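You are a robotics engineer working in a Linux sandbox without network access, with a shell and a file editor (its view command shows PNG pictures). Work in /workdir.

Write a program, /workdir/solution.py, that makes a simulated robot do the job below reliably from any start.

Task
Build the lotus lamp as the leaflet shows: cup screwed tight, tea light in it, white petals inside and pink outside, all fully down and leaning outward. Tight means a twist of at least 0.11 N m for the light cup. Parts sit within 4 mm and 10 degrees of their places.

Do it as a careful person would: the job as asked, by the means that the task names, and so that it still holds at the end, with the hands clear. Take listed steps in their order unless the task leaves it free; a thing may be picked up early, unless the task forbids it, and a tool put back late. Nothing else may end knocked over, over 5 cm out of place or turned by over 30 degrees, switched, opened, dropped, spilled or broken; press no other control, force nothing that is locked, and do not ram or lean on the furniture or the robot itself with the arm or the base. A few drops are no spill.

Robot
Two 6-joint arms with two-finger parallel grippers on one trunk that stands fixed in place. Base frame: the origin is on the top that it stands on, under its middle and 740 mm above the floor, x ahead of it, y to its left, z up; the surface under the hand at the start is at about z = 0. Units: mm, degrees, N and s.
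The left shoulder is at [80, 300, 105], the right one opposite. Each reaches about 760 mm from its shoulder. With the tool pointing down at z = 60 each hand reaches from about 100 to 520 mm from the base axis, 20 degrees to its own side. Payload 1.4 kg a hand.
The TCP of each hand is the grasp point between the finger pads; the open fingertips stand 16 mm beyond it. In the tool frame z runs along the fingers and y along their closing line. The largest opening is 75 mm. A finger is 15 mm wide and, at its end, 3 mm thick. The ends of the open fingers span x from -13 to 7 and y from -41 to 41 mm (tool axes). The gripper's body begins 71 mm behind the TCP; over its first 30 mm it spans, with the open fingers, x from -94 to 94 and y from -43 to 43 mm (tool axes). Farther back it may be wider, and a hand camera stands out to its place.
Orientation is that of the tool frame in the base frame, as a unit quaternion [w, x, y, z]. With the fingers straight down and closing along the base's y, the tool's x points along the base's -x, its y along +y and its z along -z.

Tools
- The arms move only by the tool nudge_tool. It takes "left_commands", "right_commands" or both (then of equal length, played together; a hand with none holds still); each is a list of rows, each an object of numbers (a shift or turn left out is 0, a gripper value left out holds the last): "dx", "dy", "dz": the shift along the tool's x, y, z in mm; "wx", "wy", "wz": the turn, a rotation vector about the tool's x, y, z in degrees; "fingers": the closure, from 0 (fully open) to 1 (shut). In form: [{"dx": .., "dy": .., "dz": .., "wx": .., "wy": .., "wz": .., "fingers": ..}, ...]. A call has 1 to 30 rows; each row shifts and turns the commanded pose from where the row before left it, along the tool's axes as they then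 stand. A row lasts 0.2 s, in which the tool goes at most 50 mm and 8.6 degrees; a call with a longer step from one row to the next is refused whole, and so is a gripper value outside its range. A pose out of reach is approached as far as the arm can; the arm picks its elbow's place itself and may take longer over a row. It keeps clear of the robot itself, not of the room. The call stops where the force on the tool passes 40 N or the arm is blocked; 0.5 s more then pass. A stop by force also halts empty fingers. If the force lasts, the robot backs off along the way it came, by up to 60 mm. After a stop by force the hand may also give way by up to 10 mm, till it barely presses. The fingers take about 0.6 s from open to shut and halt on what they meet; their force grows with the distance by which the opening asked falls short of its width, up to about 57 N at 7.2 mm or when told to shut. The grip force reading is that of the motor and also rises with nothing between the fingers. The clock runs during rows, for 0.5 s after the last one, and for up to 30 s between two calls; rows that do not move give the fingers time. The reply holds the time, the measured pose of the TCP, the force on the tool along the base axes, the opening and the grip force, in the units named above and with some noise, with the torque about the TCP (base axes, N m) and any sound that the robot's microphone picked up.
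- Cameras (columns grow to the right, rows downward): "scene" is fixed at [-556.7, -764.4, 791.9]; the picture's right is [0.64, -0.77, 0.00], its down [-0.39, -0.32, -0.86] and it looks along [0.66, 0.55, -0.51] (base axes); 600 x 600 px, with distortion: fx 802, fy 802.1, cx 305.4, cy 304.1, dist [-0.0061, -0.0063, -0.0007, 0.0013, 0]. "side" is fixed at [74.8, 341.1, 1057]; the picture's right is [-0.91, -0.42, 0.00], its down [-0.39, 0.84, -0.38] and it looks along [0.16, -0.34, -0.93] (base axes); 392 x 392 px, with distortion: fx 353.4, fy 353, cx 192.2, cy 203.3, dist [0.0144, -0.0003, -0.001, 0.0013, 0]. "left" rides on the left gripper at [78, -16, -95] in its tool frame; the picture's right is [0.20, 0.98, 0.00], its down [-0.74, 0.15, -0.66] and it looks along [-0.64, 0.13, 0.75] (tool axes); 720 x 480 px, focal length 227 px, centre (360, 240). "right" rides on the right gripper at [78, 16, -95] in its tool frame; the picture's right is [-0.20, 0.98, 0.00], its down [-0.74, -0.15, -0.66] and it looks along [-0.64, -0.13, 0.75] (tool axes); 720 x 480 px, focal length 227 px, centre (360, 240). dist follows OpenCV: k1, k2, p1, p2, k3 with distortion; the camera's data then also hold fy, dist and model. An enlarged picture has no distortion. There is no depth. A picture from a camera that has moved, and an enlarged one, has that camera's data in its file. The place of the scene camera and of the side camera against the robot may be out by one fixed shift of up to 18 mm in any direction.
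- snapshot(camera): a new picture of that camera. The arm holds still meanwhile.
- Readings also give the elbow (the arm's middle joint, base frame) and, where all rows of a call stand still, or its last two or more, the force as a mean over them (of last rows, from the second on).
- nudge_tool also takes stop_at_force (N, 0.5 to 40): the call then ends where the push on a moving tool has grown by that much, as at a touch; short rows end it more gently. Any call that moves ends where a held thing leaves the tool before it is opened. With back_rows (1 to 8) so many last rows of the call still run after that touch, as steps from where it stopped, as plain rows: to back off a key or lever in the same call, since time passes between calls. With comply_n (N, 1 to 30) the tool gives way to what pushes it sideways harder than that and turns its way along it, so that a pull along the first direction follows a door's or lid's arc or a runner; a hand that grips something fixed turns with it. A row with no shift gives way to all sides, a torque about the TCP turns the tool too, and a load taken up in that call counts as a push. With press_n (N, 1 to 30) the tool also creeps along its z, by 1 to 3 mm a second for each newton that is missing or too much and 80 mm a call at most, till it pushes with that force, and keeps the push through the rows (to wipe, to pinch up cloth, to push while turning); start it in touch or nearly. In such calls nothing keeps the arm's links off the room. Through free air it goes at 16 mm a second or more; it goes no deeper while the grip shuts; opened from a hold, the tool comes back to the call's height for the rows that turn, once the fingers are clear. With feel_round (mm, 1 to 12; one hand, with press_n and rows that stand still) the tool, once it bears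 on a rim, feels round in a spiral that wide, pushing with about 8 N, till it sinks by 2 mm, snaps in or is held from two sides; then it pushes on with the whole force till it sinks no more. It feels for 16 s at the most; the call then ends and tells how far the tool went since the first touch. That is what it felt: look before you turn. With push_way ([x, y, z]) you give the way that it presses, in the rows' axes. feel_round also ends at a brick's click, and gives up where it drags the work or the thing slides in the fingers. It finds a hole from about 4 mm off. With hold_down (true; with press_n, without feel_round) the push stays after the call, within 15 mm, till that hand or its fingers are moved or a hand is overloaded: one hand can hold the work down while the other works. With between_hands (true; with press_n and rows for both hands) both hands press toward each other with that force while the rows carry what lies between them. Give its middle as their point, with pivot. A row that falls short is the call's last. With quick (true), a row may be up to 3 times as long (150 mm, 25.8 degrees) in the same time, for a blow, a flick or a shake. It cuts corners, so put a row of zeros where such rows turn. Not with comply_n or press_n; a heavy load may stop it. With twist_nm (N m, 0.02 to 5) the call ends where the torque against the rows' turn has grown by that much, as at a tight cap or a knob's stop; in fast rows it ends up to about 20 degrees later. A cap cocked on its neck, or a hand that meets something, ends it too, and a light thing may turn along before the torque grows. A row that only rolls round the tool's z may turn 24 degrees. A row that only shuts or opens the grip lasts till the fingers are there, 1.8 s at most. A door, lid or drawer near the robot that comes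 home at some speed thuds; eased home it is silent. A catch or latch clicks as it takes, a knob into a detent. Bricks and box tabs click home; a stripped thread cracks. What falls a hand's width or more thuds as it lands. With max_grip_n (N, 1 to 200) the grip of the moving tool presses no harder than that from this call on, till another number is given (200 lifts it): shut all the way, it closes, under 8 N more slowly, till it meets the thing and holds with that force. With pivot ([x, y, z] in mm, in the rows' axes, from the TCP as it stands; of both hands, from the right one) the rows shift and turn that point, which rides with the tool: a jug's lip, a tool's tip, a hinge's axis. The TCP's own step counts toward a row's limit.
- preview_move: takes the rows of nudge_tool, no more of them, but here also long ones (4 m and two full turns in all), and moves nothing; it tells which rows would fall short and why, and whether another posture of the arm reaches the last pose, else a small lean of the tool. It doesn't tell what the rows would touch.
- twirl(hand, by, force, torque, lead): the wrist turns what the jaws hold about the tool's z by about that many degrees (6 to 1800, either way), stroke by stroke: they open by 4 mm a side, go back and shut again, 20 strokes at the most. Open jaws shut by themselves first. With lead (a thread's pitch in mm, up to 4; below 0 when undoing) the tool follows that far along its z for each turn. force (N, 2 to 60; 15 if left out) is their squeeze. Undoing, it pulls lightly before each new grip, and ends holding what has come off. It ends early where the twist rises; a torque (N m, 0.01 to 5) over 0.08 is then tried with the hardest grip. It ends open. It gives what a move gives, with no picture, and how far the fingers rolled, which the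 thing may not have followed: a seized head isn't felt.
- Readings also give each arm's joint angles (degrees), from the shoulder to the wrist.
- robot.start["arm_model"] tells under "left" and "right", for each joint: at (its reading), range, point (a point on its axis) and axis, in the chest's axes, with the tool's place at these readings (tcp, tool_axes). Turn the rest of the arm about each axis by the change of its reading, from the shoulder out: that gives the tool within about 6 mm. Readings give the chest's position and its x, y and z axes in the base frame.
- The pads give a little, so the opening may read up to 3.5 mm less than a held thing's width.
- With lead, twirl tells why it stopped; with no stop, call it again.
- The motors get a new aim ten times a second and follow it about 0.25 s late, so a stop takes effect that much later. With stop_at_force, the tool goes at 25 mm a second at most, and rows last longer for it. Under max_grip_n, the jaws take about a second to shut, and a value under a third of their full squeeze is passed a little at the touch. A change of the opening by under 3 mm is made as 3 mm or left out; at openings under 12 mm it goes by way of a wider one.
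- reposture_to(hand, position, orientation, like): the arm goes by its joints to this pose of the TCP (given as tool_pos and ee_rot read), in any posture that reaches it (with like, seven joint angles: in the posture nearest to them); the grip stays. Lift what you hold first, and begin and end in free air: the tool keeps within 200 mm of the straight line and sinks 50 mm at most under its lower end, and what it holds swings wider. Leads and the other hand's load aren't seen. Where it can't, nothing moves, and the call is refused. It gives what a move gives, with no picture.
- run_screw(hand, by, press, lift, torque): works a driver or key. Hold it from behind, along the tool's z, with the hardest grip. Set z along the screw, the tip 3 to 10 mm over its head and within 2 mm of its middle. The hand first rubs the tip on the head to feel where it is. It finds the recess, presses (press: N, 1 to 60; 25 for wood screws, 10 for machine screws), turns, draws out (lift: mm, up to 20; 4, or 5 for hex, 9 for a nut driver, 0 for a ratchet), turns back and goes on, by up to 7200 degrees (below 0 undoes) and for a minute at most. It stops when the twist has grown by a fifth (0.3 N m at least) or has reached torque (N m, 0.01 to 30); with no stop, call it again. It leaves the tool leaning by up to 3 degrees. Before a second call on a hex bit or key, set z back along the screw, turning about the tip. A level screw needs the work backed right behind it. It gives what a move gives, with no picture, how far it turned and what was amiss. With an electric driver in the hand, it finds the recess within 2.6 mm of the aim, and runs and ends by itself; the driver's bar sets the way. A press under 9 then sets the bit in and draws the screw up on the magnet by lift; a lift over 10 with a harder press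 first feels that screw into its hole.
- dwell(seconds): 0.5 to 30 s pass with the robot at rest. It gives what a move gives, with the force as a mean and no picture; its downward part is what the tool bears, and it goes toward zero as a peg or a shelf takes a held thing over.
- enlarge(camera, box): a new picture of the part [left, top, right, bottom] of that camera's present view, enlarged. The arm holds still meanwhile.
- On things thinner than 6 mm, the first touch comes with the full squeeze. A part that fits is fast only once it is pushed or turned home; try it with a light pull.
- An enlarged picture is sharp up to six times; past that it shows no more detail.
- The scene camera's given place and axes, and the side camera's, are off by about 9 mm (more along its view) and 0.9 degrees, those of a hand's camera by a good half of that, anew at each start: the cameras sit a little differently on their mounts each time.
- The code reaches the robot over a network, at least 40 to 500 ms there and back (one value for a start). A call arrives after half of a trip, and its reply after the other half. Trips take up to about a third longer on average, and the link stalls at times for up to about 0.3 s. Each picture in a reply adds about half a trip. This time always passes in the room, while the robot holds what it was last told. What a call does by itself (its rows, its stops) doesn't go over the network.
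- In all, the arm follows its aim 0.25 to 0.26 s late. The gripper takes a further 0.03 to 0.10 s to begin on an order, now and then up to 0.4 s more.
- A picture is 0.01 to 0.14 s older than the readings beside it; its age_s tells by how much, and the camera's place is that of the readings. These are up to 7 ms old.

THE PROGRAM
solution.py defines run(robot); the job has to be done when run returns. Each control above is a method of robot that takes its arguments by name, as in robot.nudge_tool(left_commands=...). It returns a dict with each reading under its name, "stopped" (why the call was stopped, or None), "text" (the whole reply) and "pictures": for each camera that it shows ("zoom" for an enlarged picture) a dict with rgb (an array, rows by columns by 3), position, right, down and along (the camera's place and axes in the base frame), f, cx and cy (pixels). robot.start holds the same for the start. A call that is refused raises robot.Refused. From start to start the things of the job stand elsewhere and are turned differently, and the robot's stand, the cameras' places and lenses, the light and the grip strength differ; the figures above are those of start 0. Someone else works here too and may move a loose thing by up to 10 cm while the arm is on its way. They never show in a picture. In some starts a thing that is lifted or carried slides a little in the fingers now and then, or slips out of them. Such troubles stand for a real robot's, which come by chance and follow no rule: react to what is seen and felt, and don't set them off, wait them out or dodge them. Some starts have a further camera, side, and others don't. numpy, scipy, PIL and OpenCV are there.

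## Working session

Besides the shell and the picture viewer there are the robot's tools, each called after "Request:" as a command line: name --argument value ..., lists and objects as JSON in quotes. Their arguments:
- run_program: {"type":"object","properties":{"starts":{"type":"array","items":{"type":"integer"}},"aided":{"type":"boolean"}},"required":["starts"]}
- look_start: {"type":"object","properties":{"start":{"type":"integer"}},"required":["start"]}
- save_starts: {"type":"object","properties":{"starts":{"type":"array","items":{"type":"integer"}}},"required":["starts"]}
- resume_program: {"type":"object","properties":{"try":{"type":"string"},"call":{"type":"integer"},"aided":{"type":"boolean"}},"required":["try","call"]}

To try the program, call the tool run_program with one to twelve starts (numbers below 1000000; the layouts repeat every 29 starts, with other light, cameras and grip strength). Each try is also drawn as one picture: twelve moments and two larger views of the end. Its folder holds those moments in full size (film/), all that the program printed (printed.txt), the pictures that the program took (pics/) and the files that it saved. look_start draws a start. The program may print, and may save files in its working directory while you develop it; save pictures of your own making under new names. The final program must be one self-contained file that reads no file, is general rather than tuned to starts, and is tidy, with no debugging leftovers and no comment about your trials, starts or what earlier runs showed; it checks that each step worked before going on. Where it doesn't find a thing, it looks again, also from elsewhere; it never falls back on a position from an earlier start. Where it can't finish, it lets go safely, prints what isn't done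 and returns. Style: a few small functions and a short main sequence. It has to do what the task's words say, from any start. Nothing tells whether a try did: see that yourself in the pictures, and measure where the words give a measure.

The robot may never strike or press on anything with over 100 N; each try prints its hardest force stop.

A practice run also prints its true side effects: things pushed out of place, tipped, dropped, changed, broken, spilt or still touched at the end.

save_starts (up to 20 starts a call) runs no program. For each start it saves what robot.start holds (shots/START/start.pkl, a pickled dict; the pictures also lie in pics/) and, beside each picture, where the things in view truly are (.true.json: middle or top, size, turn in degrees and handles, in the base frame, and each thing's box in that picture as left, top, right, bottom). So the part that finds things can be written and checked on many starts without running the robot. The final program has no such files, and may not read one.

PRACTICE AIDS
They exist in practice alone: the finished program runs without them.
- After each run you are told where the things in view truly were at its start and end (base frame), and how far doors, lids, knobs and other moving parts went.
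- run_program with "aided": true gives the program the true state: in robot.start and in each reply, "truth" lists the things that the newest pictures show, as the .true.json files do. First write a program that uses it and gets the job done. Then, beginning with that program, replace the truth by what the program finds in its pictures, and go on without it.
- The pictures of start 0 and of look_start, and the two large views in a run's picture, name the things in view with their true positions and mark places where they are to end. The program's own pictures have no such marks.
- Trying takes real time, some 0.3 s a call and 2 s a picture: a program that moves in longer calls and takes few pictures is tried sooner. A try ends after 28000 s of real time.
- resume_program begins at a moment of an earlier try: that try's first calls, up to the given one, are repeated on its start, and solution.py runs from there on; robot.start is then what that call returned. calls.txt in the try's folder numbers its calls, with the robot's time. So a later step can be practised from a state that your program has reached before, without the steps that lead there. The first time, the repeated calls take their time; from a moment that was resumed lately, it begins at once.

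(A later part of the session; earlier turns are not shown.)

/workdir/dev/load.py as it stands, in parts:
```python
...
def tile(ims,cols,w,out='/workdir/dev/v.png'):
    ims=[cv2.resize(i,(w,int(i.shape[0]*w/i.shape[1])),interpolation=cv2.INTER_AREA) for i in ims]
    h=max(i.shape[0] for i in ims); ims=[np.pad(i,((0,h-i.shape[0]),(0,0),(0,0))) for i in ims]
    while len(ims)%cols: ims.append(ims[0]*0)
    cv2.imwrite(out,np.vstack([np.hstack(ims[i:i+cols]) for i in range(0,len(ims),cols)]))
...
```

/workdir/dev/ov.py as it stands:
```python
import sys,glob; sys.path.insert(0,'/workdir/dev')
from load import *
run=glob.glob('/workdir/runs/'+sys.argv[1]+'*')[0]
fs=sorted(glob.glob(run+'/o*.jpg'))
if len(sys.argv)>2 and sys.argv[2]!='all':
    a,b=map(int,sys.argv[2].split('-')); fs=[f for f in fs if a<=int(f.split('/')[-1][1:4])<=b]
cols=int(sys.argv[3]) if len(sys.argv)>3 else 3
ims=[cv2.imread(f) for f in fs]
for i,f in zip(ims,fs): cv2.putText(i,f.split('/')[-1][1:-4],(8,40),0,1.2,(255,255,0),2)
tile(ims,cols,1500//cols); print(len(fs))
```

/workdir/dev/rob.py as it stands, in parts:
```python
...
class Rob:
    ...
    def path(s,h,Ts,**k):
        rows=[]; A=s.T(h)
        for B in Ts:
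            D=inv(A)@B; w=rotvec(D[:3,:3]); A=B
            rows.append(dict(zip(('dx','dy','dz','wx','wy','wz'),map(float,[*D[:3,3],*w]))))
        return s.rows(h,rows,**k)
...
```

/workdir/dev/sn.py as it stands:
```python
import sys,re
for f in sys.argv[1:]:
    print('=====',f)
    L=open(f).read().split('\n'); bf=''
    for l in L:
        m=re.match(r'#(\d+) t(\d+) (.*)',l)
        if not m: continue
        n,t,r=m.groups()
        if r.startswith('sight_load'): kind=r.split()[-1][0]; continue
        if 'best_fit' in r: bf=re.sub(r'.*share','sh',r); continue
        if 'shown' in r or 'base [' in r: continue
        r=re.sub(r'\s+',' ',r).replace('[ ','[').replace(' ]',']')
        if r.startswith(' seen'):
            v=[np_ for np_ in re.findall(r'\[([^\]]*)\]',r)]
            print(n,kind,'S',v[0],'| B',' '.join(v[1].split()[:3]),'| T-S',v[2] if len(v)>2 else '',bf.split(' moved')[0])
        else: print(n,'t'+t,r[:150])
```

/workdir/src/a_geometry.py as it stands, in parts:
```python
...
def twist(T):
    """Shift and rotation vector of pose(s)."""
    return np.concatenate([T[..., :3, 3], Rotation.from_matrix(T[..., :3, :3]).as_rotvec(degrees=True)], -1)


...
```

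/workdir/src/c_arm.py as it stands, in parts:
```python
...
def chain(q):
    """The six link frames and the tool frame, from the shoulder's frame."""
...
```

```bash
cd /workdir; cat > dev/t23.py <<'E'
import sys; sys.path.insert(0,'/workdir/dev')
from load import *
for s in sys.argv[1:]:
    rec=pickle.load(open(f'runs/044_start{s}/rec.pkl','rb'))
    for tag,c,q,ja,T,F,t in rec[:43]:
        P=chain(c)[-1]; d=chain(q)[-1][:3,3]-P[:3,3]
        print('%-6s'%tag,'cmd',c.round(2),'lag',(q-c).round(2),'ja',(ja[[0,1,3,4,5,6]]-q).round(2),'tcp',d.round(1))
E
python dev/t23.py 0
```

```text
pre    cmd [-45.    22.82  65.07  46.12 -13.   -14.  ] lag [-0.09  0.04  0.28  0.2   0.43  0.15] ja [ 90.19   0.04  -0.16   0.08 115.17  27.65] tcp [-2.1 -0.6 -2.8]
up0    cmd [-43.    24.82  67.07  49.12 -10.   -11.  ] lag [-0.15 -0.24  0.29 -0.37 -0.16 -0.26] ja [ 86.25   0.02  -0.07   0.05 110.26  22.56] tcp [-0.5 -1.   0.9]
wait   cmd [-43.    24.82  67.07  49.12 -10.   -11.  ] lag [-0.1  -0.13  0.11 -0.17 -0.12 -0.39] ja [ 86.2   -0.09   0.11  -0.15 110.22  22.69] tcp [-0.4 -0.8  0.7]
rev    cmd [-43.15  24.67  66.92  48.89 -10.23 -11.22] lag [-0.04  0.17 -0.19  0.23  0.   -0.17] ja [ 86.39  -0.04  -0.03  -0.03 110.32  22.7 ] tcp [-0.3 -0.3 -0.7]
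rev    cmd [-43.3   24.52  66.77  48.67 -10.45 -11.45] lag [ 0.03 -0.02  0.13 -0.03  0.2  -0.04] ja [ 86.47   0.1   -0.3    0.17 110.35  22.89] tcp [-0.4 -0.1 -0.6]
rev    cmd [-43.45  24.37  66.62  48.44 -10.68 -11.67] lag [-0.03 -0.2   0.7  -0.15  0.28  0.35] ja [ 86.98   0.13  -0.22   0.1  110.8   22.63] tcp [-1.8  0.5 -2.6]
rev    cmd [-43.6   24.22  66.47  48.22 -10.9  -11.9 ] lag [ 0.09  0.08 -0.07  0.29  0.42  0.18] ja [ 87.01   0.1   -0.1   -0.01 110.98  23.42] tcp [-0.8  0.2 -0.9]
rev    cmd [-43.75  24.07  66.32  47.99 -11.13 -12.12] lag [-0.07  0.29 -0.49  0.48  0.07  0.4 ] ja [ 87.62   0.04  -0.14   0.12 112.15  23.52] tcp [-0.4 -0.4 -0.3]
rev    cmd [-43.9   23.92  66.17  47.77 -11.35 -12.35] lag [-0.07  0.38 -0.77  0.79  0.09  0.16] ja [ 87.97  -0.1    0.1   -0.06 112.56  24.29] tcp [-0.7 -0.4  0.1]
rev    cmd [-44.05  23.77  66.02  47.54 -11.58 -12.57] lag [-0.07 -0.17  0.43  0.15  0.09  0.05] ja [ 88.22   0.1   -0.25   0.11 112.98  25.02] tcp [-1.9  0.7 -1.8]
wait   cmd [-44.05  23.77  66.02  47.54 -11.58 -12.57] lag [-0.05 -0.09  0.29  0.31  0.15  0.03] ja [ 88.2    0.02  -0.11  -0.05 112.93  25.04] tcp [-2.   0.7 -1.9]
fwd    cmd [-43.9   23.92  66.17  47.77 -11.35 -12.35] lag [-0.04 -0.28  0.63 -0.25 -0.02 -0.07] ja [ 87.94   0.06  -0.21   0.19 112.77  24.92] tcp [-1.1  0.5 -1.2]
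fwd    cmd [-43.75  24.07  66.32  47.99 -11.13 -12.12] lag [-0.08 -0.22  0.26 -0.14 -0.18 -0.03] ja [ 87.63   0.15  -0.28   0.14 112.61  24.35] tcp [-0.5  0.2  0.6]
fwd    cmd [-43.6   24.22  66.47  48.22 -10.9  -11.9 ] lag [-0.23 -0.4   0.58 -0.37 -0.38 -0.1 ] ja [ 87.63   0.18  -0.35   0.25 112.48  24.  ] tcp [-1.3 -0.2  0.6]
fwd    cmd [-43.45  24.37  66.62  48.44 -10.68 -11.67] lag [-0.18 -0.1   0.05 -0.13 -0.2  -0.29] ja [ 87.23   0.03  -0.08  -0.02 111.68  23.86] tcp [-0.7 -1.1  0.8]
fwd    cmd [-43.3   24.52  66.77  48.67 -10.45 -11.45] lag [-0.12 -0.19  0.03 -0.08 -0.04 -0.04] ja [ 86.82   0.07  -0.2    0.11 111.09  22.99] tcp [-0.7 -0.7  1.6]
fwd    cmd [-43.15  24.67  66.92  48.89 -10.23 -11.22] lag [-0.17 -0.41  0.53 -0.23 -0.18 -0.06] ja [ 86.62   0.14  -0.16   0.14 110.8   22.58] tcp [-1.5  0.1  0.5]
fwd    cmd [-43.    24.82  67.07  49.12 -10.   -11.  ] lag [-0.16 -0.42  0.3  -0.25 -0.27 -0.11] ja [ 86.36  -0.     0.03  -0.07 110.57  22.21] tcp [-0.8 -0.2  2.1]
top    cmd [-43.    25.97  61.19  53.86 -10.   -11.  ] lag [-0.21 -0.5   0.71 -0.72 -0.34 -0.09] ja [ 86.41   0.03  -0.2    0.16 110.64  22.09] tcp [-0.5 -0.7  1.2]
down   cmd [-43.    24.82  67.07  49.12 -10.   -11.  ] lag [-0.17 -0.09  0.25  0.16 -0.26  0.01] ja [ 86.27   0.07  -0.22   0.13 110.56  21.99] tcp [-1.5  0.4 -1.1]
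top    cmd [-43.    25.97  61.19  53.86 -10.   -11.  ] lag [-0.13 -0.42  0.5  -0.49 -0.21  0.05] ja [ 86.23   0.05  -0.09   0.03 110.41  21.95] tcp [-0.4 -0.3  1.4]
down   cmd [-43.    24.82  67.07  49.12 -10.   -11.  ] lag [-0.14 -0.21  0.37  0.14 -0.24  0.04] ja [ 86.24   0.09  -0.25   0.14 110.44  21.96] tcp [-1.7  0.9 -0.9]
wait   cmd [-43.    24.82  67.07  49.12 -10.   -11.  ] lag [-0.16 -0.21  0.51  0.01 -0.25  0.02] ja [ 86.26   0.09  -0.28   0.17 110.45  21.98] tcp [-1.7  0.7 -1.5]
step   cmd [-43.    24.72  67.68  48.61 -10.   -11.  ] lag [-0.15 -0.13  0.28  0.16 -0.25  0.03] ja [ 86.35   0.01  -0.16   0.13 110.45  21.97] tcp [-1.5  0.7 -1. ]
step   cmd [-43.    24.63  68.27  48.11 -10.   -11.  ] lag [-0.19 -0.32  0.69 -0.06 -0.27  0.  ] ja [ 86.39   0.19  -0.36   0.25 110.57  22.  ] tcp [-2.2  0.9 -1.6]
step   cmd [-43.    24.54  68.86  47.61 -10.   -11.  ] lag [-0.19 -0.18  0.35  0.25 -0.19  0.08] ja [ 86.39   0.04  -0.01  -0.05 110.49  21.92] tcp [-2.3  0.7 -1.2]
step   cmd [-43.    24.46  69.44  47.11 -10.   -11.  ] lag [-0.15 -0.26  0.6  -0.04 -0.25  0.03] ja [ 86.25   0.1   -0.24   0.13 110.55  21.97] tcp [-1.8  1.  -1.6]
top    cmd [-43.    25.97  61.19  53.86 -10.   -11.  ] lag [-0.06 -0.72  1.12 -0.98 -0.11  0.1 ] ja [ 86.16   0.15  -0.31   0.22 110.31  21.8 ] tcp [-0.3  0.2  0.9]
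slow   cmd [-43.    24.82  67.07  49.12 -10.   -11.  ] lag [-0.2  -0.23  0.47  0.08 -0.28 -0.01] ja [ 86.4    0.01  -0.04   0.01 110.58  22.01] tcp [-2.   0.6 -1.2]
slow2  cmd [-43.    24.46  69.44  47.11 -10.   -11.  ] lag [-0.13 -0.33  0.71 -0.07 -0.23  0.05] ja [ 86.23   0.07  -0.15   0.06 110.43  21.95] tcp [-1.9  1.3 -1.6]
rand   cmd [-43.09  24.76  66.82  48.22  -9.44 -11.71] lag [-0.08 -0.39  0.36 -0.07 -0.12  0.25] ja [ 86.38   0.03   0.02  -0.05 109.07  22.97] tcp [-1.1  0.8  1.1]
rand   cmd [-42.72  25.44  67.5   50.33 -10.48 -10.65] lag [-0.1  -0.4   0.34 -0.18  0.28 -0.09] ja [ 85.62   0.06  -0.05   0.05 110.51  21.54] tcp [-1.7 -0.8  1.4]
rand   cmd [-42.41  25.6   66.41  48.42  -9.87 -11.61] lag [-0.07 -0.4   0.58  0.45 -0.03  0.21] ja [ 84.99  -0.     0.01  -0.07 109.7   22.71] tcp [-3.1  2.3 -1.3]
rand   cmd [-43.08  24.82  67.11  49.16 -10.38 -11.41] lag [ 0.12 -0.4   0.8  -0.36  0.24  0.11] ja [ 85.96   0.08  -0.21   0.1  110.34  22.6 ] tcp [-0.8  1.3 -1.1]
rand   cmd [-43.33  24.53  68.15  49.17  -9.88  -9.67] lag [ 0.05 -0.27  0.7  -0.43 -0.13 -0.24] ja [ 86.58   0.04  -0.15   0.16 110.11  19.81] tcp [-0.1  1.  -1.3]
rand   cmd [-42.75  25.3   67.13  49.53  -9.65 -10.67] lag [-0.14 -0.42  0.41 -0.17 -0.26  0.38] ja [ 85.79  -0.07   0.05  -0.06 109.81  20.59] tcp [-1.   0.7  1.3]
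rand   cmd [-41.75  24.88  66.75  48.97  -9.3  -10.55] lag [ 0.   -0.22  0.55  0.1   0.11  0.26] ja [ 83.55   0.03   0.    -0.07 108.39  20.6 ] tcp [-1.7  1.4 -1.9]
rand   cmd [-42.21  24.13  67.14  50.07 -10.04 -11.35] lag [ 0.01 -0.42  0.87 -0.52  0.15  0.44] ja [ 84.4    0.1   -0.11   0.05 109.69  21.81] tcp [-0.9  0.7 -1. ]
rand   cmd [-42.49  25.2   67.16  49.    -9.4  -11.72] lag [-0.04 -0.35  0.3   0.33 -0.32  0.35] ja [ 85.03  -0.05   0.03  -0.03 109.42  22.77] tcp [-1.4  2.4  0.4]
rand   cmd [-43.51  24.45  67.3   48.31 -10.09 -10.83] lag [-0.04 -0.34  0.63  0.15  0.07 -0.09] ja [ 87.05   0.09  -0.03   0.05 110.02  21.82] tcp [-2.4  1.5 -1.5]
rand   cmd [-42.74  24.46  67.13  49.36  -8.86 -11.33] lag [-0.14 -0.47  0.92 -0.59 -0.32  0.07] ja [ 85.78   0.01   0.05  -0.07 108.38  22.47] tcp [-1.   0.6 -0.6]
rand   cmd [-42.34  24.64  68.57  48.33  -9.87 -11.06] lag [-0.01 -0.51  0.54  0.24  0.15 -0.03] ja [ 84.65   0.06  -0.01  -0.07 109.42  22.19] tcp [-2.7  1.6  0.2]
pre    cmd [-47.     8.28  99.72   5.   -23.    27.  ] lag [-0.04 -0.23  0.59  0.28  0.28  0.  ] ja [ 94.14   0.05  -0.21   0.22 135.52 -54.  ] tcp [-2.2  0.8 -3.7]
```

```bash
cd /workdir; cat > dev/t23.py <<'E'
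import sys; sys.path.insert(0,'/workdir/dev')
from load import *
def fromja(ja): return ja[[0,1,3,4,5,6]]*[-1,1,1,1,-1,-1]+[0,0,0,0,90,0]
for s in sys.argv[1:]:
    rec=pickle.load(open(f'runs/044_start{s}/rec.pkl','rb'))
    D=np.array([fromja(r[3])-r[2] for r in rec]); print('ja - unchain',D.mean(0),D.std(0))
    E=np.array([twist(inv(chain(r[2])[-1])@chain(fromja(r[3]))[-1]) for r in rec]); print('pose diff',E.mean(0),E.std(0))
    last=None
    for tag,c,q,ja,T,F,t in rec[:(86 if s==sys.argv[1] else 0)]:
        j=fromja(ja); P=chain(c)[-1]; d=chain(q)[-1][:3,3]-P[:3,3]
        if tag!='rand': print('%-6s'%tag,'dcmd',(c-(c if last is None else last)).round(1),'lag',(j-c).round(2),'tcp',d.round(1),F)
        last=c
E
python dev/t23.py 0 1 4 5
```

```text
ja - unchain [ 0.    0.04 -0.1   0.06  0.01 -0.01] [0.04 0.06 0.1  0.09 0.07 0.06]
pose diff [-0.29  0.01 -0.01  0.01 -0.01 -0.01] [0.29 0.28 0.24 0.06 0.05 0.06]
pre    dcmd [0. 0. 0. 0. 0. 0.] lag [-0.1   0.08  0.13  0.28  0.4   0.2 ] tcp [-2.1 -0.6 -2.8] [ 4.7 -4.3  3. ]
up0    dcmd [2. 2. 2. 3. 3. 3.] lag [-0.1  -0.22  0.23 -0.32 -0.1  -0.3 ] tcp [-0.5 -1.   0.9] [ 2.1 -2.7  2.8]
wait   dcmd [0. 0. 0. 0. 0. 0.] lag [-0.1  -0.22  0.23 -0.32 -0.1  -0.3 ] tcp [-0.4 -0.8  0.7] [ 0.3 -1.1  1.1]
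rev    dcmd [-0.1 -0.1 -0.2 -0.2 -0.2 -0.2] lag [-0.05  0.13 -0.22  0.21  0.13 -0.08] tcp [-0.3 -0.3 -0.7] [-3.7  3.  -2. ]
rev    dcmd [-0.1 -0.2 -0.1 -0.2 -0.2 -0.2] lag [ 0.1   0.08 -0.17  0.13  0.35  0.05] tcp [-0.4 -0.1 -0.6] [-3.8  3.7 -3. ]
rev    dcmd [-0.2 -0.1 -0.2 -0.2 -0.2 -0.2] lag [-0.05 -0.07  0.48 -0.04  0.28  0.37] tcp [-1.8  0.5 -2.6] [-1.3  2.1 -1.9]
rev    dcmd [-0.1 -0.2 -0.1 -0.2 -0.2 -0.2] lag [ 0.1   0.18 -0.17  0.28  0.4   0.2 ] tcp [-0.8  0.2 -0.9] [ 3.7 -3.4  2.2]
rev    dcmd [-0.1 -0.1 -0.2 -0.2 -0.2 -0.2] lag [-0.05  0.33 -0.62  0.61  0.03  0.32] tcp [-0.4 -0.4 -0.3] [-1.5  2.8 -2.4]
rev    dcmd [-0.1 -0.1 -0.2 -0.2 -0.2 -0.2] lag [-0.1   0.28 -0.67  0.73  0.05  0.25] tcp [-0.7 -0.4  0.1] [ 3.7 -1.1  1.8]
rev    dcmd [-0.1 -0.2 -0.1 -0.2 -0.2 -0.2] lag [-0.05 -0.07  0.18  0.26  0.08  0.07] tcp [-1.9  0.7 -1.8] [ 3.9 -3.8  3. ]
wait   dcmd [0. 0. 0. 0. 0. 0.] lag [-0.05 -0.07  0.18  0.26  0.08  0.07] tcp [-2.   0.7 -1.9] [ 3.5 -1.4  2.4]
fwd    dcmd [0.1 0.2 0.1 0.2 0.2 0.2] lag [-0.1  -0.22  0.43 -0.07 -0.05 -0.15] tcp [-1.1  0.5 -1.2] [ 2.2 -1.5  1.5]
fwd    dcmd [0.1 0.1 0.2 0.2 0.2 0.2] lag [-0.05 -0.07 -0.02  0.01 -0.17 -0.08] tcp [-0.5  0.2  0.6] [ 2.1 -3.5  2.7]
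fwd    dcmd [0.1 0.1 0.2 0.2 0.2 0.2] lag [-0.2  -0.22  0.23 -0.12 -0.3  -0.1 ] tcp [-1.3 -0.2  0.6] [-3.4  3.2 -2.5]
fwd    dcmd [0.1 0.2 0.1 0.2 0.2 0.2] lag [-0.15 -0.07 -0.02 -0.14 -0.12 -0.23] tcp [-0.7 -1.1  0.8] [-4.   4.4 -3.8]
fwd    dcmd [0.2 0.1 0.2 0.2 0.2 0.2] lag [-0.1  -0.12 -0.17  0.03 -0.15 -0.05] tcp [-0.7 -0.7  1.6] [-0.6 -0.9  0.7]
fwd    dcmd [0.1 0.2 0.1 0.2 0.2 0.2] lag [-0.15 -0.27  0.38 -0.09 -0.17 -0.08] tcp [-1.5  0.1  0.5] [-3.3  2.4 -2.3]
fwd    dcmd [0.1 0.1 0.2 0.2 0.2 0.2] lag [-0.2  -0.42  0.33 -0.32 -0.3  -0.1 ] tcp [-0.8 -0.2  2.1] [-1.1  0.8 -0.5]
top    dcmd [ 0.   1.1 -5.9  4.7 -0.   0. ] lag [-0.2  -0.47  0.51 -0.56 -0.3  -0.  ] tcp [-0.5 -0.7  1.2] [-4.4  2.9 -3.7]
down   dcmd [ 0.  -1.1  5.9 -4.7  0.   0. ] lag [-0.1  -0.02  0.03  0.28 -0.3  -0.  ] tcp [-1.5  0.4 -1.1] [ 3.5 -4.   3.1]
top    dcmd [ 0.   1.1 -5.9  4.7 -0.   0. ] lag [-0.1  -0.37  0.41 -0.46 -0.2  -0.  ] tcp [-0.4 -0.3  1.4] [-4.3  4.2 -3.3]
down   dcmd [ 0.  -1.1  5.9 -4.7  0.   0. ] lag [-0.1  -0.12  0.13  0.28 -0.2  -0.  ] tcp [-1.7  0.9 -0.9] [ 3.5 -3.2  3.8]
wait   dcmd [0. 0. 0. 0. 0. 0.] lag [-0.1  -0.12  0.23  0.18 -0.2  -0.  ] tcp [-1.7  0.7 -1.5] [ 2.1 -3.3  1.7]
step   dcmd [ 0.  -0.1  0.6 -0.5  0.   0. ] lag [-0.2  -0.12  0.12  0.29 -0.2  -0.  ] tcp [-1.5  0.7 -1. ] [ 3.6 -3.5  2.4]
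step   dcmd [ 0.  -0.1  0.6 -0.5  0.   0. ] lag [-0.2  -0.13  0.33  0.19 -0.3  -0.  ] tcp [-2.2  0.9 -1.6] [ 4.8 -4.9  3. ]
step   dcmd [ 0.  -0.1  0.6 -0.5  0.   0. ] lag [-0.2  -0.14  0.34  0.19 -0.3  -0.  ] tcp [-2.3  0.7 -1.2] [ 2.7 -2.9  1.7]
step   dcmd [ 0.  -0.1  0.6 -0.5  0.   0. ] lag [-0.1  -0.16  0.36  0.09 -0.3  -0.  ] tcp [-1.8  1.  -1.6] [ 3.8 -2.7  2.2]
top    dcmd [ 0.   1.5 -8.3  6.8 -0.   0. ] lag [-0.1  -0.57  0.81 -0.76 -0.2   0.1 ] tcp [-0.3  0.2  0.9] [-3.7  3.5 -2.4]
slow   dcmd [ 0.  -1.1  5.9 -4.7  0.   0. ] lag [-0.2  -0.22  0.43  0.08 -0.3  -0.  ] tcp [-2.   0.6 -1.2] [ 4.7 -4.2  1.9]
slow2  dcmd [ 0.  -0.4  2.4 -2.   0.   0. ] lag [-0.1  -0.26  0.56 -0.01 -0.2  -0.  ] tcp [-1.9  1.3 -1.6] [ 3.6 -3.3  2.2]
pre    dcmd [ -4.7 -16.4  31.1 -43.3 -13.1  38.1] lag [-0.1  -0.18  0.38  0.5   0.2   0.  ] tcp [-2.2  0.8 -3.7] [ 0.4  0.8 -1.6]
up0    dcmd [2. 2. 2. 3. 3. 3.] lag [-0.1  -0.48 -0.02 -0.1  -0.1  -0.2 ] tcp [-1.  -0.3  4.6] [ 0.7 -0.8  1.5]
wait   dcmd [0. 0. 0. 0. 0. 0.] lag [-0.1  -0.48  0.18 -0.1  -0.1  -0.2 ] tcp [-1.4  0.4  2.8] [ 0.  -0.5  1.1]
rev    dcmd [-0.1 -0.2 -0.2 -0.2 -0.2 -0.2] lag [-0.15 -0.33  0.23  0.22  0.03 -0.07] tcp [-2.   0.6 -0.4] [-1.8  2.4 -1.4]
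rev    dcmd [-0.1 -0.2 -0.1 -0.2 -0.2 -0.2] lag [-0.1  -0.18  0.18  0.45 -0.05  0.05] tcp [-2.1  0.8 -0.8] [ 2.8 -1.9 -0.3]
rev    dcmd [-0.2 -0.1 -0.2 -0.2 -0.2 -0.2] lag [ 0.05 -0.23  0.33  0.27  0.18  0.28] tcp [-1.4  1.5 -1.8] [ 1.7 -1.7  0.6]
rev    dcmd [-0.1 -0.2 -0.1 -0.2 -0.2 -0.2] lag [-0.   -0.08  0.38  0.5   0.    0.2 ] tcp [-1.8  1.6 -3.2] [-0.6  1.5 -2.2]
rev    dcmd [-0.1 -0.2 -0.2 -0.2 -0.2 -0.2] lag [-0.05 -0.03  0.13  0.52 -0.07  0.33] tcp [-1.3  1.2 -2.5] [-0.9  2.3 -1.7]
rev    dcmd [-0.1 -0.2 -0.2 -0.2 -0.2 -0.2] lag [-0.   -0.18 -0.02  0.55  0.15  0.05] tcp [-1.3  0.8 -0.8] [ 3.1 -3.3  1.7]
rev    dcmd [-0.1 -0.2 -0.1 -0.2 -0.2 -0.2] lag [-0.05 -0.03  0.03  0.57 -0.02  0.08] tcp [-1.3  0.8 -2.2] [ 0.3 -0.7 -1.1]
wait   dcmd [0. 0. 0. 0. 0. 0.] lag [-0.05 -0.13  0.03  0.57  0.08  0.08] tcp [-1.4  1.2 -1.5] [ 0.9 -0.7  0.4]
fwd    dcmd [0.1 0.2 0.1 0.2 0.2 0.2] lag [-0.   -0.28  0.18  0.15 -0.15 -0.15] tcp [-0.8  1.2  0.2] [ 2.5 -2.2  0.9]
fwd    dcmd [0.1 0.2 0.2 0.2 0.2 0.2] lag [ 0.05 -0.33  0.13  0.12  0.03 -0.17] tcp [-0.9  1.3  0.9] [ 0.3 -1.   2.1]
fwd    dcmd [0.1 0.2 0.2 0.2 0.2 0.2] lag [-0.2  -0.28  0.28 -0.1  -0.2  -0.2 ] tcp [-1.5  0.2  0.7] [-3.1  3.  -0.3]
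fwd    dcmd [0.1 0.2 0.1 0.2 0.2 0.2] lag [ 0.05 -0.23 -0.07  0.17  0.08 -0.22] tcp [-0.4  0.4  1.8] [ 0.2 -1.5  0.3]
fwd    dcmd [0.2 0.1 0.2 0.2 0.2 0.2] lag [-0.1  -0.28  0.28 -0.15 -0.15 -0.15] tcp [-1.2  0.8  0.4] [-3.7  3.6 -1.5]
fwd    dcmd [0.1 0.2 0.1 0.2 0.2 0.2] lag [-0.15 -0.43  0.33 -0.28 -0.17 -0.17] tcp [-1.3  0.4  1.6] [-1.7  1.2 -0.1]
fwd    dcmd [0.1 0.2 0.2 0.2 0.2 0.2] lag [-0.2  -0.38  0.08 -0.   -0.3  -0.4 ] tcp [-1.5  0.1  2.4] [ 0.7 -0.8  2. ]
top    dcmd [ 0.  -0.5 -3.5  4.   0.   0. ] lag [-0.1  -0.09  0.32 -0.33 -0.3  -0.4 ] tcp [-0.5  0.2 -1.3] [-0.5  0.4 -1.8]
down   dcmd [ 0.   0.5  3.5 -4.  -0.   0. ] lag [-0.2  -0.38  0.18  0.4  -0.3  -0.4 ] tcp [-2.2  1.3  0.3] [-0.3  0.1  2.3]
top    dcmd [ 0.  -0.5 -3.5  4.   0.   0. ] lag [-0.2  -0.09  0.52 -0.53 -0.3  -0.4 ] tcp [-1.   0.1 -1.6] [-1.  -0.2 -2.1]
down   dcmd [ 0.   0.5  3.5 -4.  -0.   0. ] lag [-0.2  -0.28  0.08  0.5  -0.3  -0.4 ] tcp [-2.   0.8  0.1] [-1.  -0.2  2.3]
wait   dcmd [0. 0. 0. 0. 0. 0.] lag [-0.2  -0.28  0.08  0.5  -0.3  -0.4 ] tcp [-2.1  0.9 -0.1] [-0.1  0.1  1.1]
step   dcmd [ 0.   0.1  0.4 -0.4 -0.   0. ] lag [-0.2  -0.15 -0.2   0.54 -0.3  -0.4 ] tcp [-1.9 -0.1  0.2] [-1.5  0.5  1.1]
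step   dcmd [ 0.   0.1  0.4 -0.4 -0.   0. ] lag [-0.1  -0.12 -0.17  0.59 -0.3  -0.4 ] tcp [-1.1  0.6  1.1] [-1.1  0.1  1.6]
step   dcmd [ 0.   0.1  0.4 -0.4 -0.   0. ] lag [-0.2  -0.2  -0.14  0.54 -0.3  -0.4 ] tcp [-1.6  0.6  1.2] [-0.7 -0.1  2.9]
step   dcmd [ 0.   0.1  0.4 -0.4 -0.   0. ] lag [-0.2  -0.18 -0.1   0.58 -0.3  -0.4 ] tcp [-1.8  0.8  0.7] [-0.2  0.4  0.8]
top    dcmd [ 0.  -0.8 -5.   5.8  0.   0. ] lag [-0.2  -0.09  0.42 -0.43 -0.3  -0.4 ] tcp [-1.  -0.4 -1.4] [ 0.3 -0.4 -1.3]
slow   dcmd [ 0.   0.5  3.5 -4.  -0.   0. ] lag [-0.1  -0.28  0.18  0.4  -0.3  -0.4 ] tcp [-1.6  1.5  0. ] [0.3 0.2 0.4]
slow2  dcmd [ 0.   0.3  1.5 -1.8 -0.   0. ] lag [-0.1  -0.18  0.1   0.38 -0.3  -0.4 ] tcp [-1.8  0.9 -0.4] [-0.1  0.4  1.5]
ja - unchain [-87.7    0.04  -0.09   0.04 -29.23  19.98] [ 2.2   0.05  0.08  0.09 10.01 41.01]
pose diff [ 335.83 -452.41 -198.26   41.1    -0.     71.75] [ 97.26 114.22   9.43   4.93   0.06  27.56]
ja - unchain [ 0.02  0.06 -0.12  0.06 -0.    0.  ] [0.04 0.11 0.21 0.15 0.06 0.05]
pose diff [-0.24  0.03  0.03 -0.    0.01 -0.01] [0.28 0.24 0.27 0.06 0.06 0.05]
ja - unchain [-69.89   0.07  -0.14   0.06  10.11 -59.46] [30.13  0.1   0.2   0.14 10.45 60.08]
pose diff [  93.25 -437.83 -292.85   52.17   -0.02   -4.03] [366.2  112.88 179.64  19.77   0.06  73.95]
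```

```bash
cd /workdir; for s in 104 106 108 110 111; do python dev/sn.py runs/043_start$s/notes.txt | grep -v '^[0-9]* [TF] S'; done | cut -c1-200
```

```text
===== runs/043_start104/notes.txt
0 t0 build
0 t0 calibrate
39 t74 survey
75 t136 fit_part cup
75 t136 remeasure left cup@[112, 141, 18]
80 t161 seize left cup wall
87 t172  width 44.2 of 45.6 slid [-0.4 0. 1.1 0. -0.1 -0.]
88 t173 seat left 0
89 t175 !!!! seat the left arm was held up: stopped in row 5 (left hand): the held thing left the tool; the commanded pose is now the measured one ['seat:182'
89 t175 clear_hands
89 t175 lay_down left
90 t177 !!!! lay_down the cup slipped out of the fingers ['lay_down:130', 'travel:190', 'follow:29', 'follow:107', 'rows:113', 'command:99']
90 t177 build
90 t177 inspect
92 t180  filled []
92 t180 survey
125 t223 fit_part cup
125 t223 remeasure left cup@[155, 125, 16]
130 t248 seize left cup wall
138 t260  width 45.0 of 45.6 slid [-1. 0. 0.7 0. -0. -0.]
139 t261 seat left 0
156 t283 tighten
217 t441  turned 1094
217 t441 fit_part tea light
217 t441 remeasure left tea light@[138, -202, 29]
221 t449 seize left tea light wall
228 t459  width 36.8 of 38.0 slid [0.6 -0. 0.6 -0. -0.1 -0.]
229 t461 seat left 0
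246 t487 fit_part white petal
246 t487 remeasure right white petal@[491, -122, 13]
251 t505 seize right white petal tab
259 t515  width 17.0 of 18.0 slid [-2.4 -0. -4.4 -0. -0.4 0.]
260 t516 hand_over right blade
265 t526 seize left white petal blade
271 t538  width 43.0 of 46.5 slid [-0.6 0. 0.4 0. 0.2 0.]
273 t540 seat left 2
328 t601 seat left 2
383 t659 seat left 2
436 t723 seat left 2
487 t788 seat left 2
537 t849 !!!! fit_part the white petal cannot be seated as it is held ['fit_part:217']
537 t849 clear_hands
539 t854 lay_down left
===== runs/043_start106/notes.txt
0 t0 build
0 t0 calibrate
39 t78 survey
73 t128 fit_part cup
73 t128 remeasure left cup@[218, 63, 17]
78 t155 seize left cup wall
85 t164  width 44.8 of 45.6 slid [-0.4 0. 0.6 -0. 0.1 0.]
86 t166 seat left 0
129 t220 tighten
188 t375  turned 1116
188 t375 fit_part tea light
188 t375 remeasure right tea light@[235, -9, 29]
193 t389 seize right tea light wall
200 t399  width 36.6 of 38.0 slid [0. 0. 0.1 0. -0. 0.]
201 t400 seat right 0
218 t424 fit_part white petal
218 t424 remeasure right white petal@[353, -352, 20]
223 t441 remeasure right white petal@[174, -294, 10]
227 t451 seize right white petal tab
234 t465  width 17.2 of 18.0 slid [0.8 0. 0.3 -0. 0. -0.]
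235 t466 hand_over right blade
236 t470 !!!! hand_over the white petal slipped out of the fingers ['hand_over:100', 'travel:190', 'follow:29', 'follow:107', 'rows:113', 'command:99']
236 t470 clear_hands
238 t475 build
238 t475 inspect
246 t491  filled [('c', 0), ('t', 0)]
246 t491 survey
281 t544 fit_part white petal
281 t544 remeasure right white petal@[184, -308, 11]
285 t563 seize right white petal tab
291 t571  width 17.2 of 18.0 slid [-0.6 0. 0.4 -0. -0.2 -0.]
292 t572 hand_over right blade
297 t582 seize left white petal blade
304 t596  width 43.2 of 46.5 slid [-0.6 0. 0.4 -0. 0.1 -0.]
306 t598 seat left 4
361 t667 seat left 4
416 t726 seat left 4
471 t795 seat left 4
480 t813 hand_over left tab
486 t826 seize right white petal tab
492 t835  width 16.9 of 18.0 slid [-0.8 0. 0.7 0. -0.2 -0.]
494 t838 !!!! fit_part the white petal cannot be seated as it is held ['fit_part:217']
494 t838 clear_hands
495 t841 lay_down right
===== runs/043_start108/notes.txt
0 t0 build
0 t0 calibrate
39 t76 survey
73 t122 fit_part cup
73 t122 remeasure left cup@[496, 19, 15]
80 t155 seize left cup wall
88 t170  width 45.1 of 45.6 slid [-0.5 -0. 1.2 -0. -0.2 0.]
89 t171 seat left 0
106 t189 tighten
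161 t337  turned 948
161 t337 fit_part tea light
161 t337 remeasure left tea light@[207, 156, 27]
169 t351 !!!! remeasure the tea light is not where it was ['remeasure:80', 'measure:55']
169 t351 clear_hands
170 t357 build
170 t357 inspect
178 t364  filled [('c', 0)]
178 t364 survey
211 t411 fit_part tea light
211 t411 remeasure left tea light@[228, 78, 28]
216 t431 seize left tea light wall
222 t442  width 36.8 of 38.0 slid [0.2 -0. 0.2 -0. 0.1 -0.]
223 t443 seat left 0
275 t497 seat left 0
294 t524 fit_part white petal
294 t524 remeasure right white petal@[546, -136, 10]
299 t538 remeasure right white petal@[292, -156, 13]
303 t545 seize right white petal tab
311 t556  width 16.8 of 18.0 slid [-0.6 0. 0.3 -0. 0.2 -0.]
312 t558 hand_over right blade
317 t566 seize left white petal blade
323 t578  width 43.2 of 46.5 slid [0.2 0. 1.3 -0. -0. 0.]
325 t580 seat left 4
375 t639 seat left 4
430 t693 seat left 4
478 t754 hand_over left tab
484 t767 seize right white petal tab
490 t778  width 17.0 of 18.0 slid [0.6 0. 0.1 0. -0. -0.]
492 t781 hand_over right blade
498 t790 seize left white petal blade
505 t799  width 43.0 of 46.5 slid [-1.6 0. 1. 0. -0.1 0.]
507 t802 !!!! fit_part the white petal cannot be seated as it is held ['fit_part:217']
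507 t802 clear_hands
508 t807 lay_down left
===== runs/043_start110/notes.txt
0 t0 build
0 t0 calibrate
39 t79 survey
73 t141 fit_part cup
73 t141 remeasure left cup@[249, 149, 17]
78 t167 seize left cup wall
86 t178  width 44.9 of 45.6 slid [-0.4 -0. 0.4 0. -0.1 -0.]
87 t179 seat left 0
104 t201 tighten
159 t355  turned 960
159 t355 fit_part tea light
159 t355 remeasure left tea light@[206, 221, 27]
164 t371 seize left tea light wall
171 t380  width 36.8 of 38.0 slid [-0.2 -0. 0.9 -0. 0.4 0.]
172 t382 seat left 0
189 t405 fit_part white petal
189 t405 remeasure left white petal@[95, 799, 50]
195 t427 seize left white petal blade
202 t439 !!!! seize the fingers missed the white petal ['seize:85']
202 t439 clear_hands
205 t444 build
205 t444 inspect
213 t456  filled [('c', 0), ('t', 0)]
213 t456 survey
246 t502 fit_part white petal
246 t502 remeasure left white petal@[410, 20, 59]
251 t531 seize left white petal blade
258 t543  width 43.7 of 46.5 slid [-0.7 0. 0.3 -0. -0.3 -0.]
259 t544 seat left 4
312 t615 seat left 4
363 t680 seat left 4
415 t756 seat left 4
463 t820 hand_over left tab
469 t835 seize right white petal tab
476 t847  width 16.6 of 18.0 slid [-1. -0. -0.1 -0. -0.4 0.]
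478 t850 hand_over right blade
484 t861 seize left white petal blade
490 t870  width 42.2 of 46.5 slid [-1. 0. 0.2 0. -0.1 -0.]
492 t873 !!!! fit_part the white petal cannot be seated as it is held ['fit_part:217']
492 t873 clear_hands
493 t878 lay_down left
===== runs/043_start111/notes.txt
0 t0 build
0 t0 calibrate
38 t74 survey
72 t124 fit_part cup
72 t124 remeasure right cup@[180, 58, 16]
80 t149 !!!! remeasure the cup is not where it was ['remeasure:80', 'measure:55']
80 t149 clear_hands
81 t153 build
81 t153 inspect
83 t155  filled []
83 t155 survey
117 t204 fit_part cup
117 t204 remeasure right cup@[81, 63, 15]
121 t226 seize right cup wall
129 t234  width 44.2 of 45.6 slid [0.8 0. 0.7 0. -0.1 0.]
130 t236 seat right 0
147 t255 tighten
202 t405  turned 958
202 t405 fit_part tea light
202 t405 remeasure right tea light@[240, -76, 30]
206 t412 seize right tea light wall
212 t420  width 37.0 of 38.0 slid [1. 0. 0.5 -0. 0.1 0.]
213 t422 seat right 0
221 t439 seat right 0
230 t455 seat right 0
239 t471 seat right 0
248 t486 seat right 0
257 t501 !!!! fit_part the tea light cannot be seated as it is held ['fit_part:217']
257 t501 clear_hands
258 t504 lay_down right
```

```bash
cd /workdir; sed -n '/#189 /,/#205 /p' runs/043_start110/notes.txt | cut -c1-250; grep 'base \[' runs/043_start110/notes.txt; python dev/sn.py runs/043_start111/notes.txt | tail -22; python dev/ov.py 043_start110 190-200 3
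```

```text
#189 t405 fit_part white petal
#189 t405 remeasure left white petal@[95, 799, 50]
#195 t427   best_fit white petal [193, 195] share 0.64 n 56 moved 20.5/37
#195 t427 seize left white petal blade
#202 t439 !!!! seize the fingers missed the white petal ['seize:85']
#202 t439 clear_hands
#205 t444 build
#73 t141   base [395. 212.  32.] ['pink petal@[256, 315, 29]', 'pink petal@[182, 460, 12]', 'pink petal@[489, 392, 11]', 'pink petal@[384, 610, 13]', 'pink petal@[489, 537, 11]', 'tea light@[206, 221, 27]', 'white petal@[178, -193, 13]', 'white petal@[185, -51, 12]', 'white petal@[465, -86, 9]', 'white petal@[501, 39, 8]', 'white petal@[95, 799, 50]', 'cup@[249, 149, 17]']
#246 t502   base [396. 212.  30.] ['pink petal@[183, 460, 13]', 'pink petal@[489, 392, 12]', 'pink petal@[256, 315, 29]', 'pink petal@[490, 536, 11]', 'pink petal@[384, 610, 10]', 'white petal@[179, -193, 13]', 'white petal@[184, -52, 12]', 'white petal@[410, 20, 59]', 'white petal@[463, -85, 11]', 'white petal@[500, 38, 10]']
130 t236 seat right 0
137 T S -0.9 1.1 23.7 -0.2 -0.2 -89.8 | B -1.2 1.4 22.6 | T-S -0.2 0.7 -0.7 sh 0.39 n 91
144 F S 0.9 0.1 4.6 1.5 -0.7 -90.1 | B -0.5 -0.9 3.9 | T-S -0.6 0. -0.6 sh 0.35 n 62
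147 t255 tighten
202 t405  turned 958
202 t405 fit_part tea light
202 t405 remeasure right tea light@[240, -76, 30]
206 t412 seize right tea light wall
212 t420  width 37.0 of 38.0 slid [1. 0. 0.5 -0. 0.1 0.]
213 t422 seat right 0
220 T S 0.1 -1.9 21.5 2. -4.5 93.5 | B 1.1 -1.4 22.7 | T-S 0.9 2.2 -0.4 sh 0.88 n 143
221 t439 seat right 0
229 T S -1.3 -0.1 23.5 -8.8 7.4 179.6 | B -0.6 -0. 21.3 | T-S 0.9 -0.3 -2.3 sh 0.90 n 111
230 t455 seat right 0
238 T S -0.3 -0.8 20. 1.7 -8.5 90.4 | B -1.2 -0.3 22.5 | T-S 1. 1.6 0.2 sh 0.67 n 99
239 t471 seat right 0
247 T S -0.8 0.9 23.6 -8.3 5.5 179.4 | B -0.4 0.8 21. | T-S 1.1 -1.3 -2.4 sh 0.83 n 100
248 t486 seat right 0
256 T S 0. -0.9 19. 0.9 -3.4 135.1 | B -0.5 -0.3 21.3 | T-S -0.3 1.1 -0.9 sh 0.88 n 141
257 t501 !!!! fit_part the tea light cannot be seated as it is held ['fit_part:217']
257 t501 clear_hands
258 t504 lay_down right
2
```

View /workdir/dev/v.png

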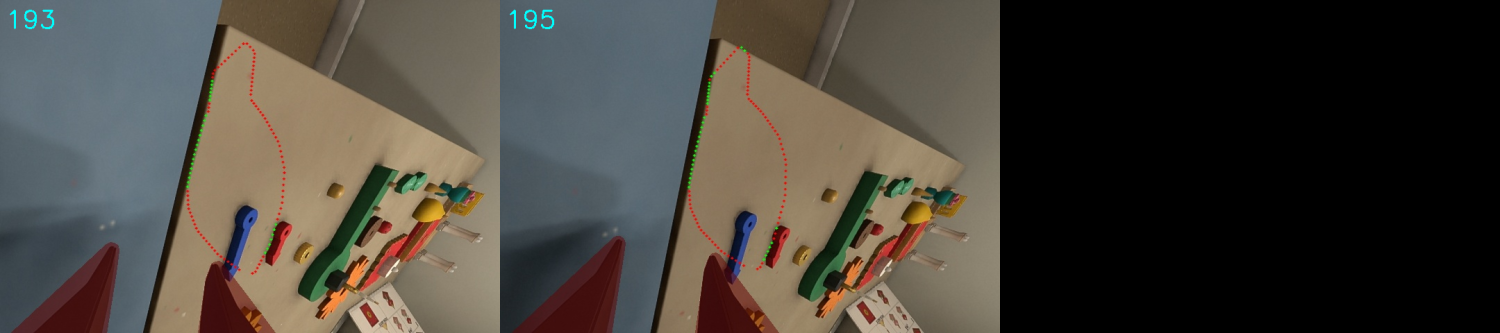

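```bash
cd /workdir; python - <<'E'
import sys; sys.path.insert(0,'dev')
from load import *
fs=[f'runs/043_start{s}/o{n:03d}.jpg' for s,ns in ((100,(178,180,182)),(100,(313,315,317)),(103,(173,175,177)),(103,(186,188,190)),(111,(225,227,229))) for n in ns]
import os
ims=[cv2.imread(f) for f in fs if os.path.exists(f)]; print(len(ims))
tile(ims,3,500)
E
```

```text
15
```

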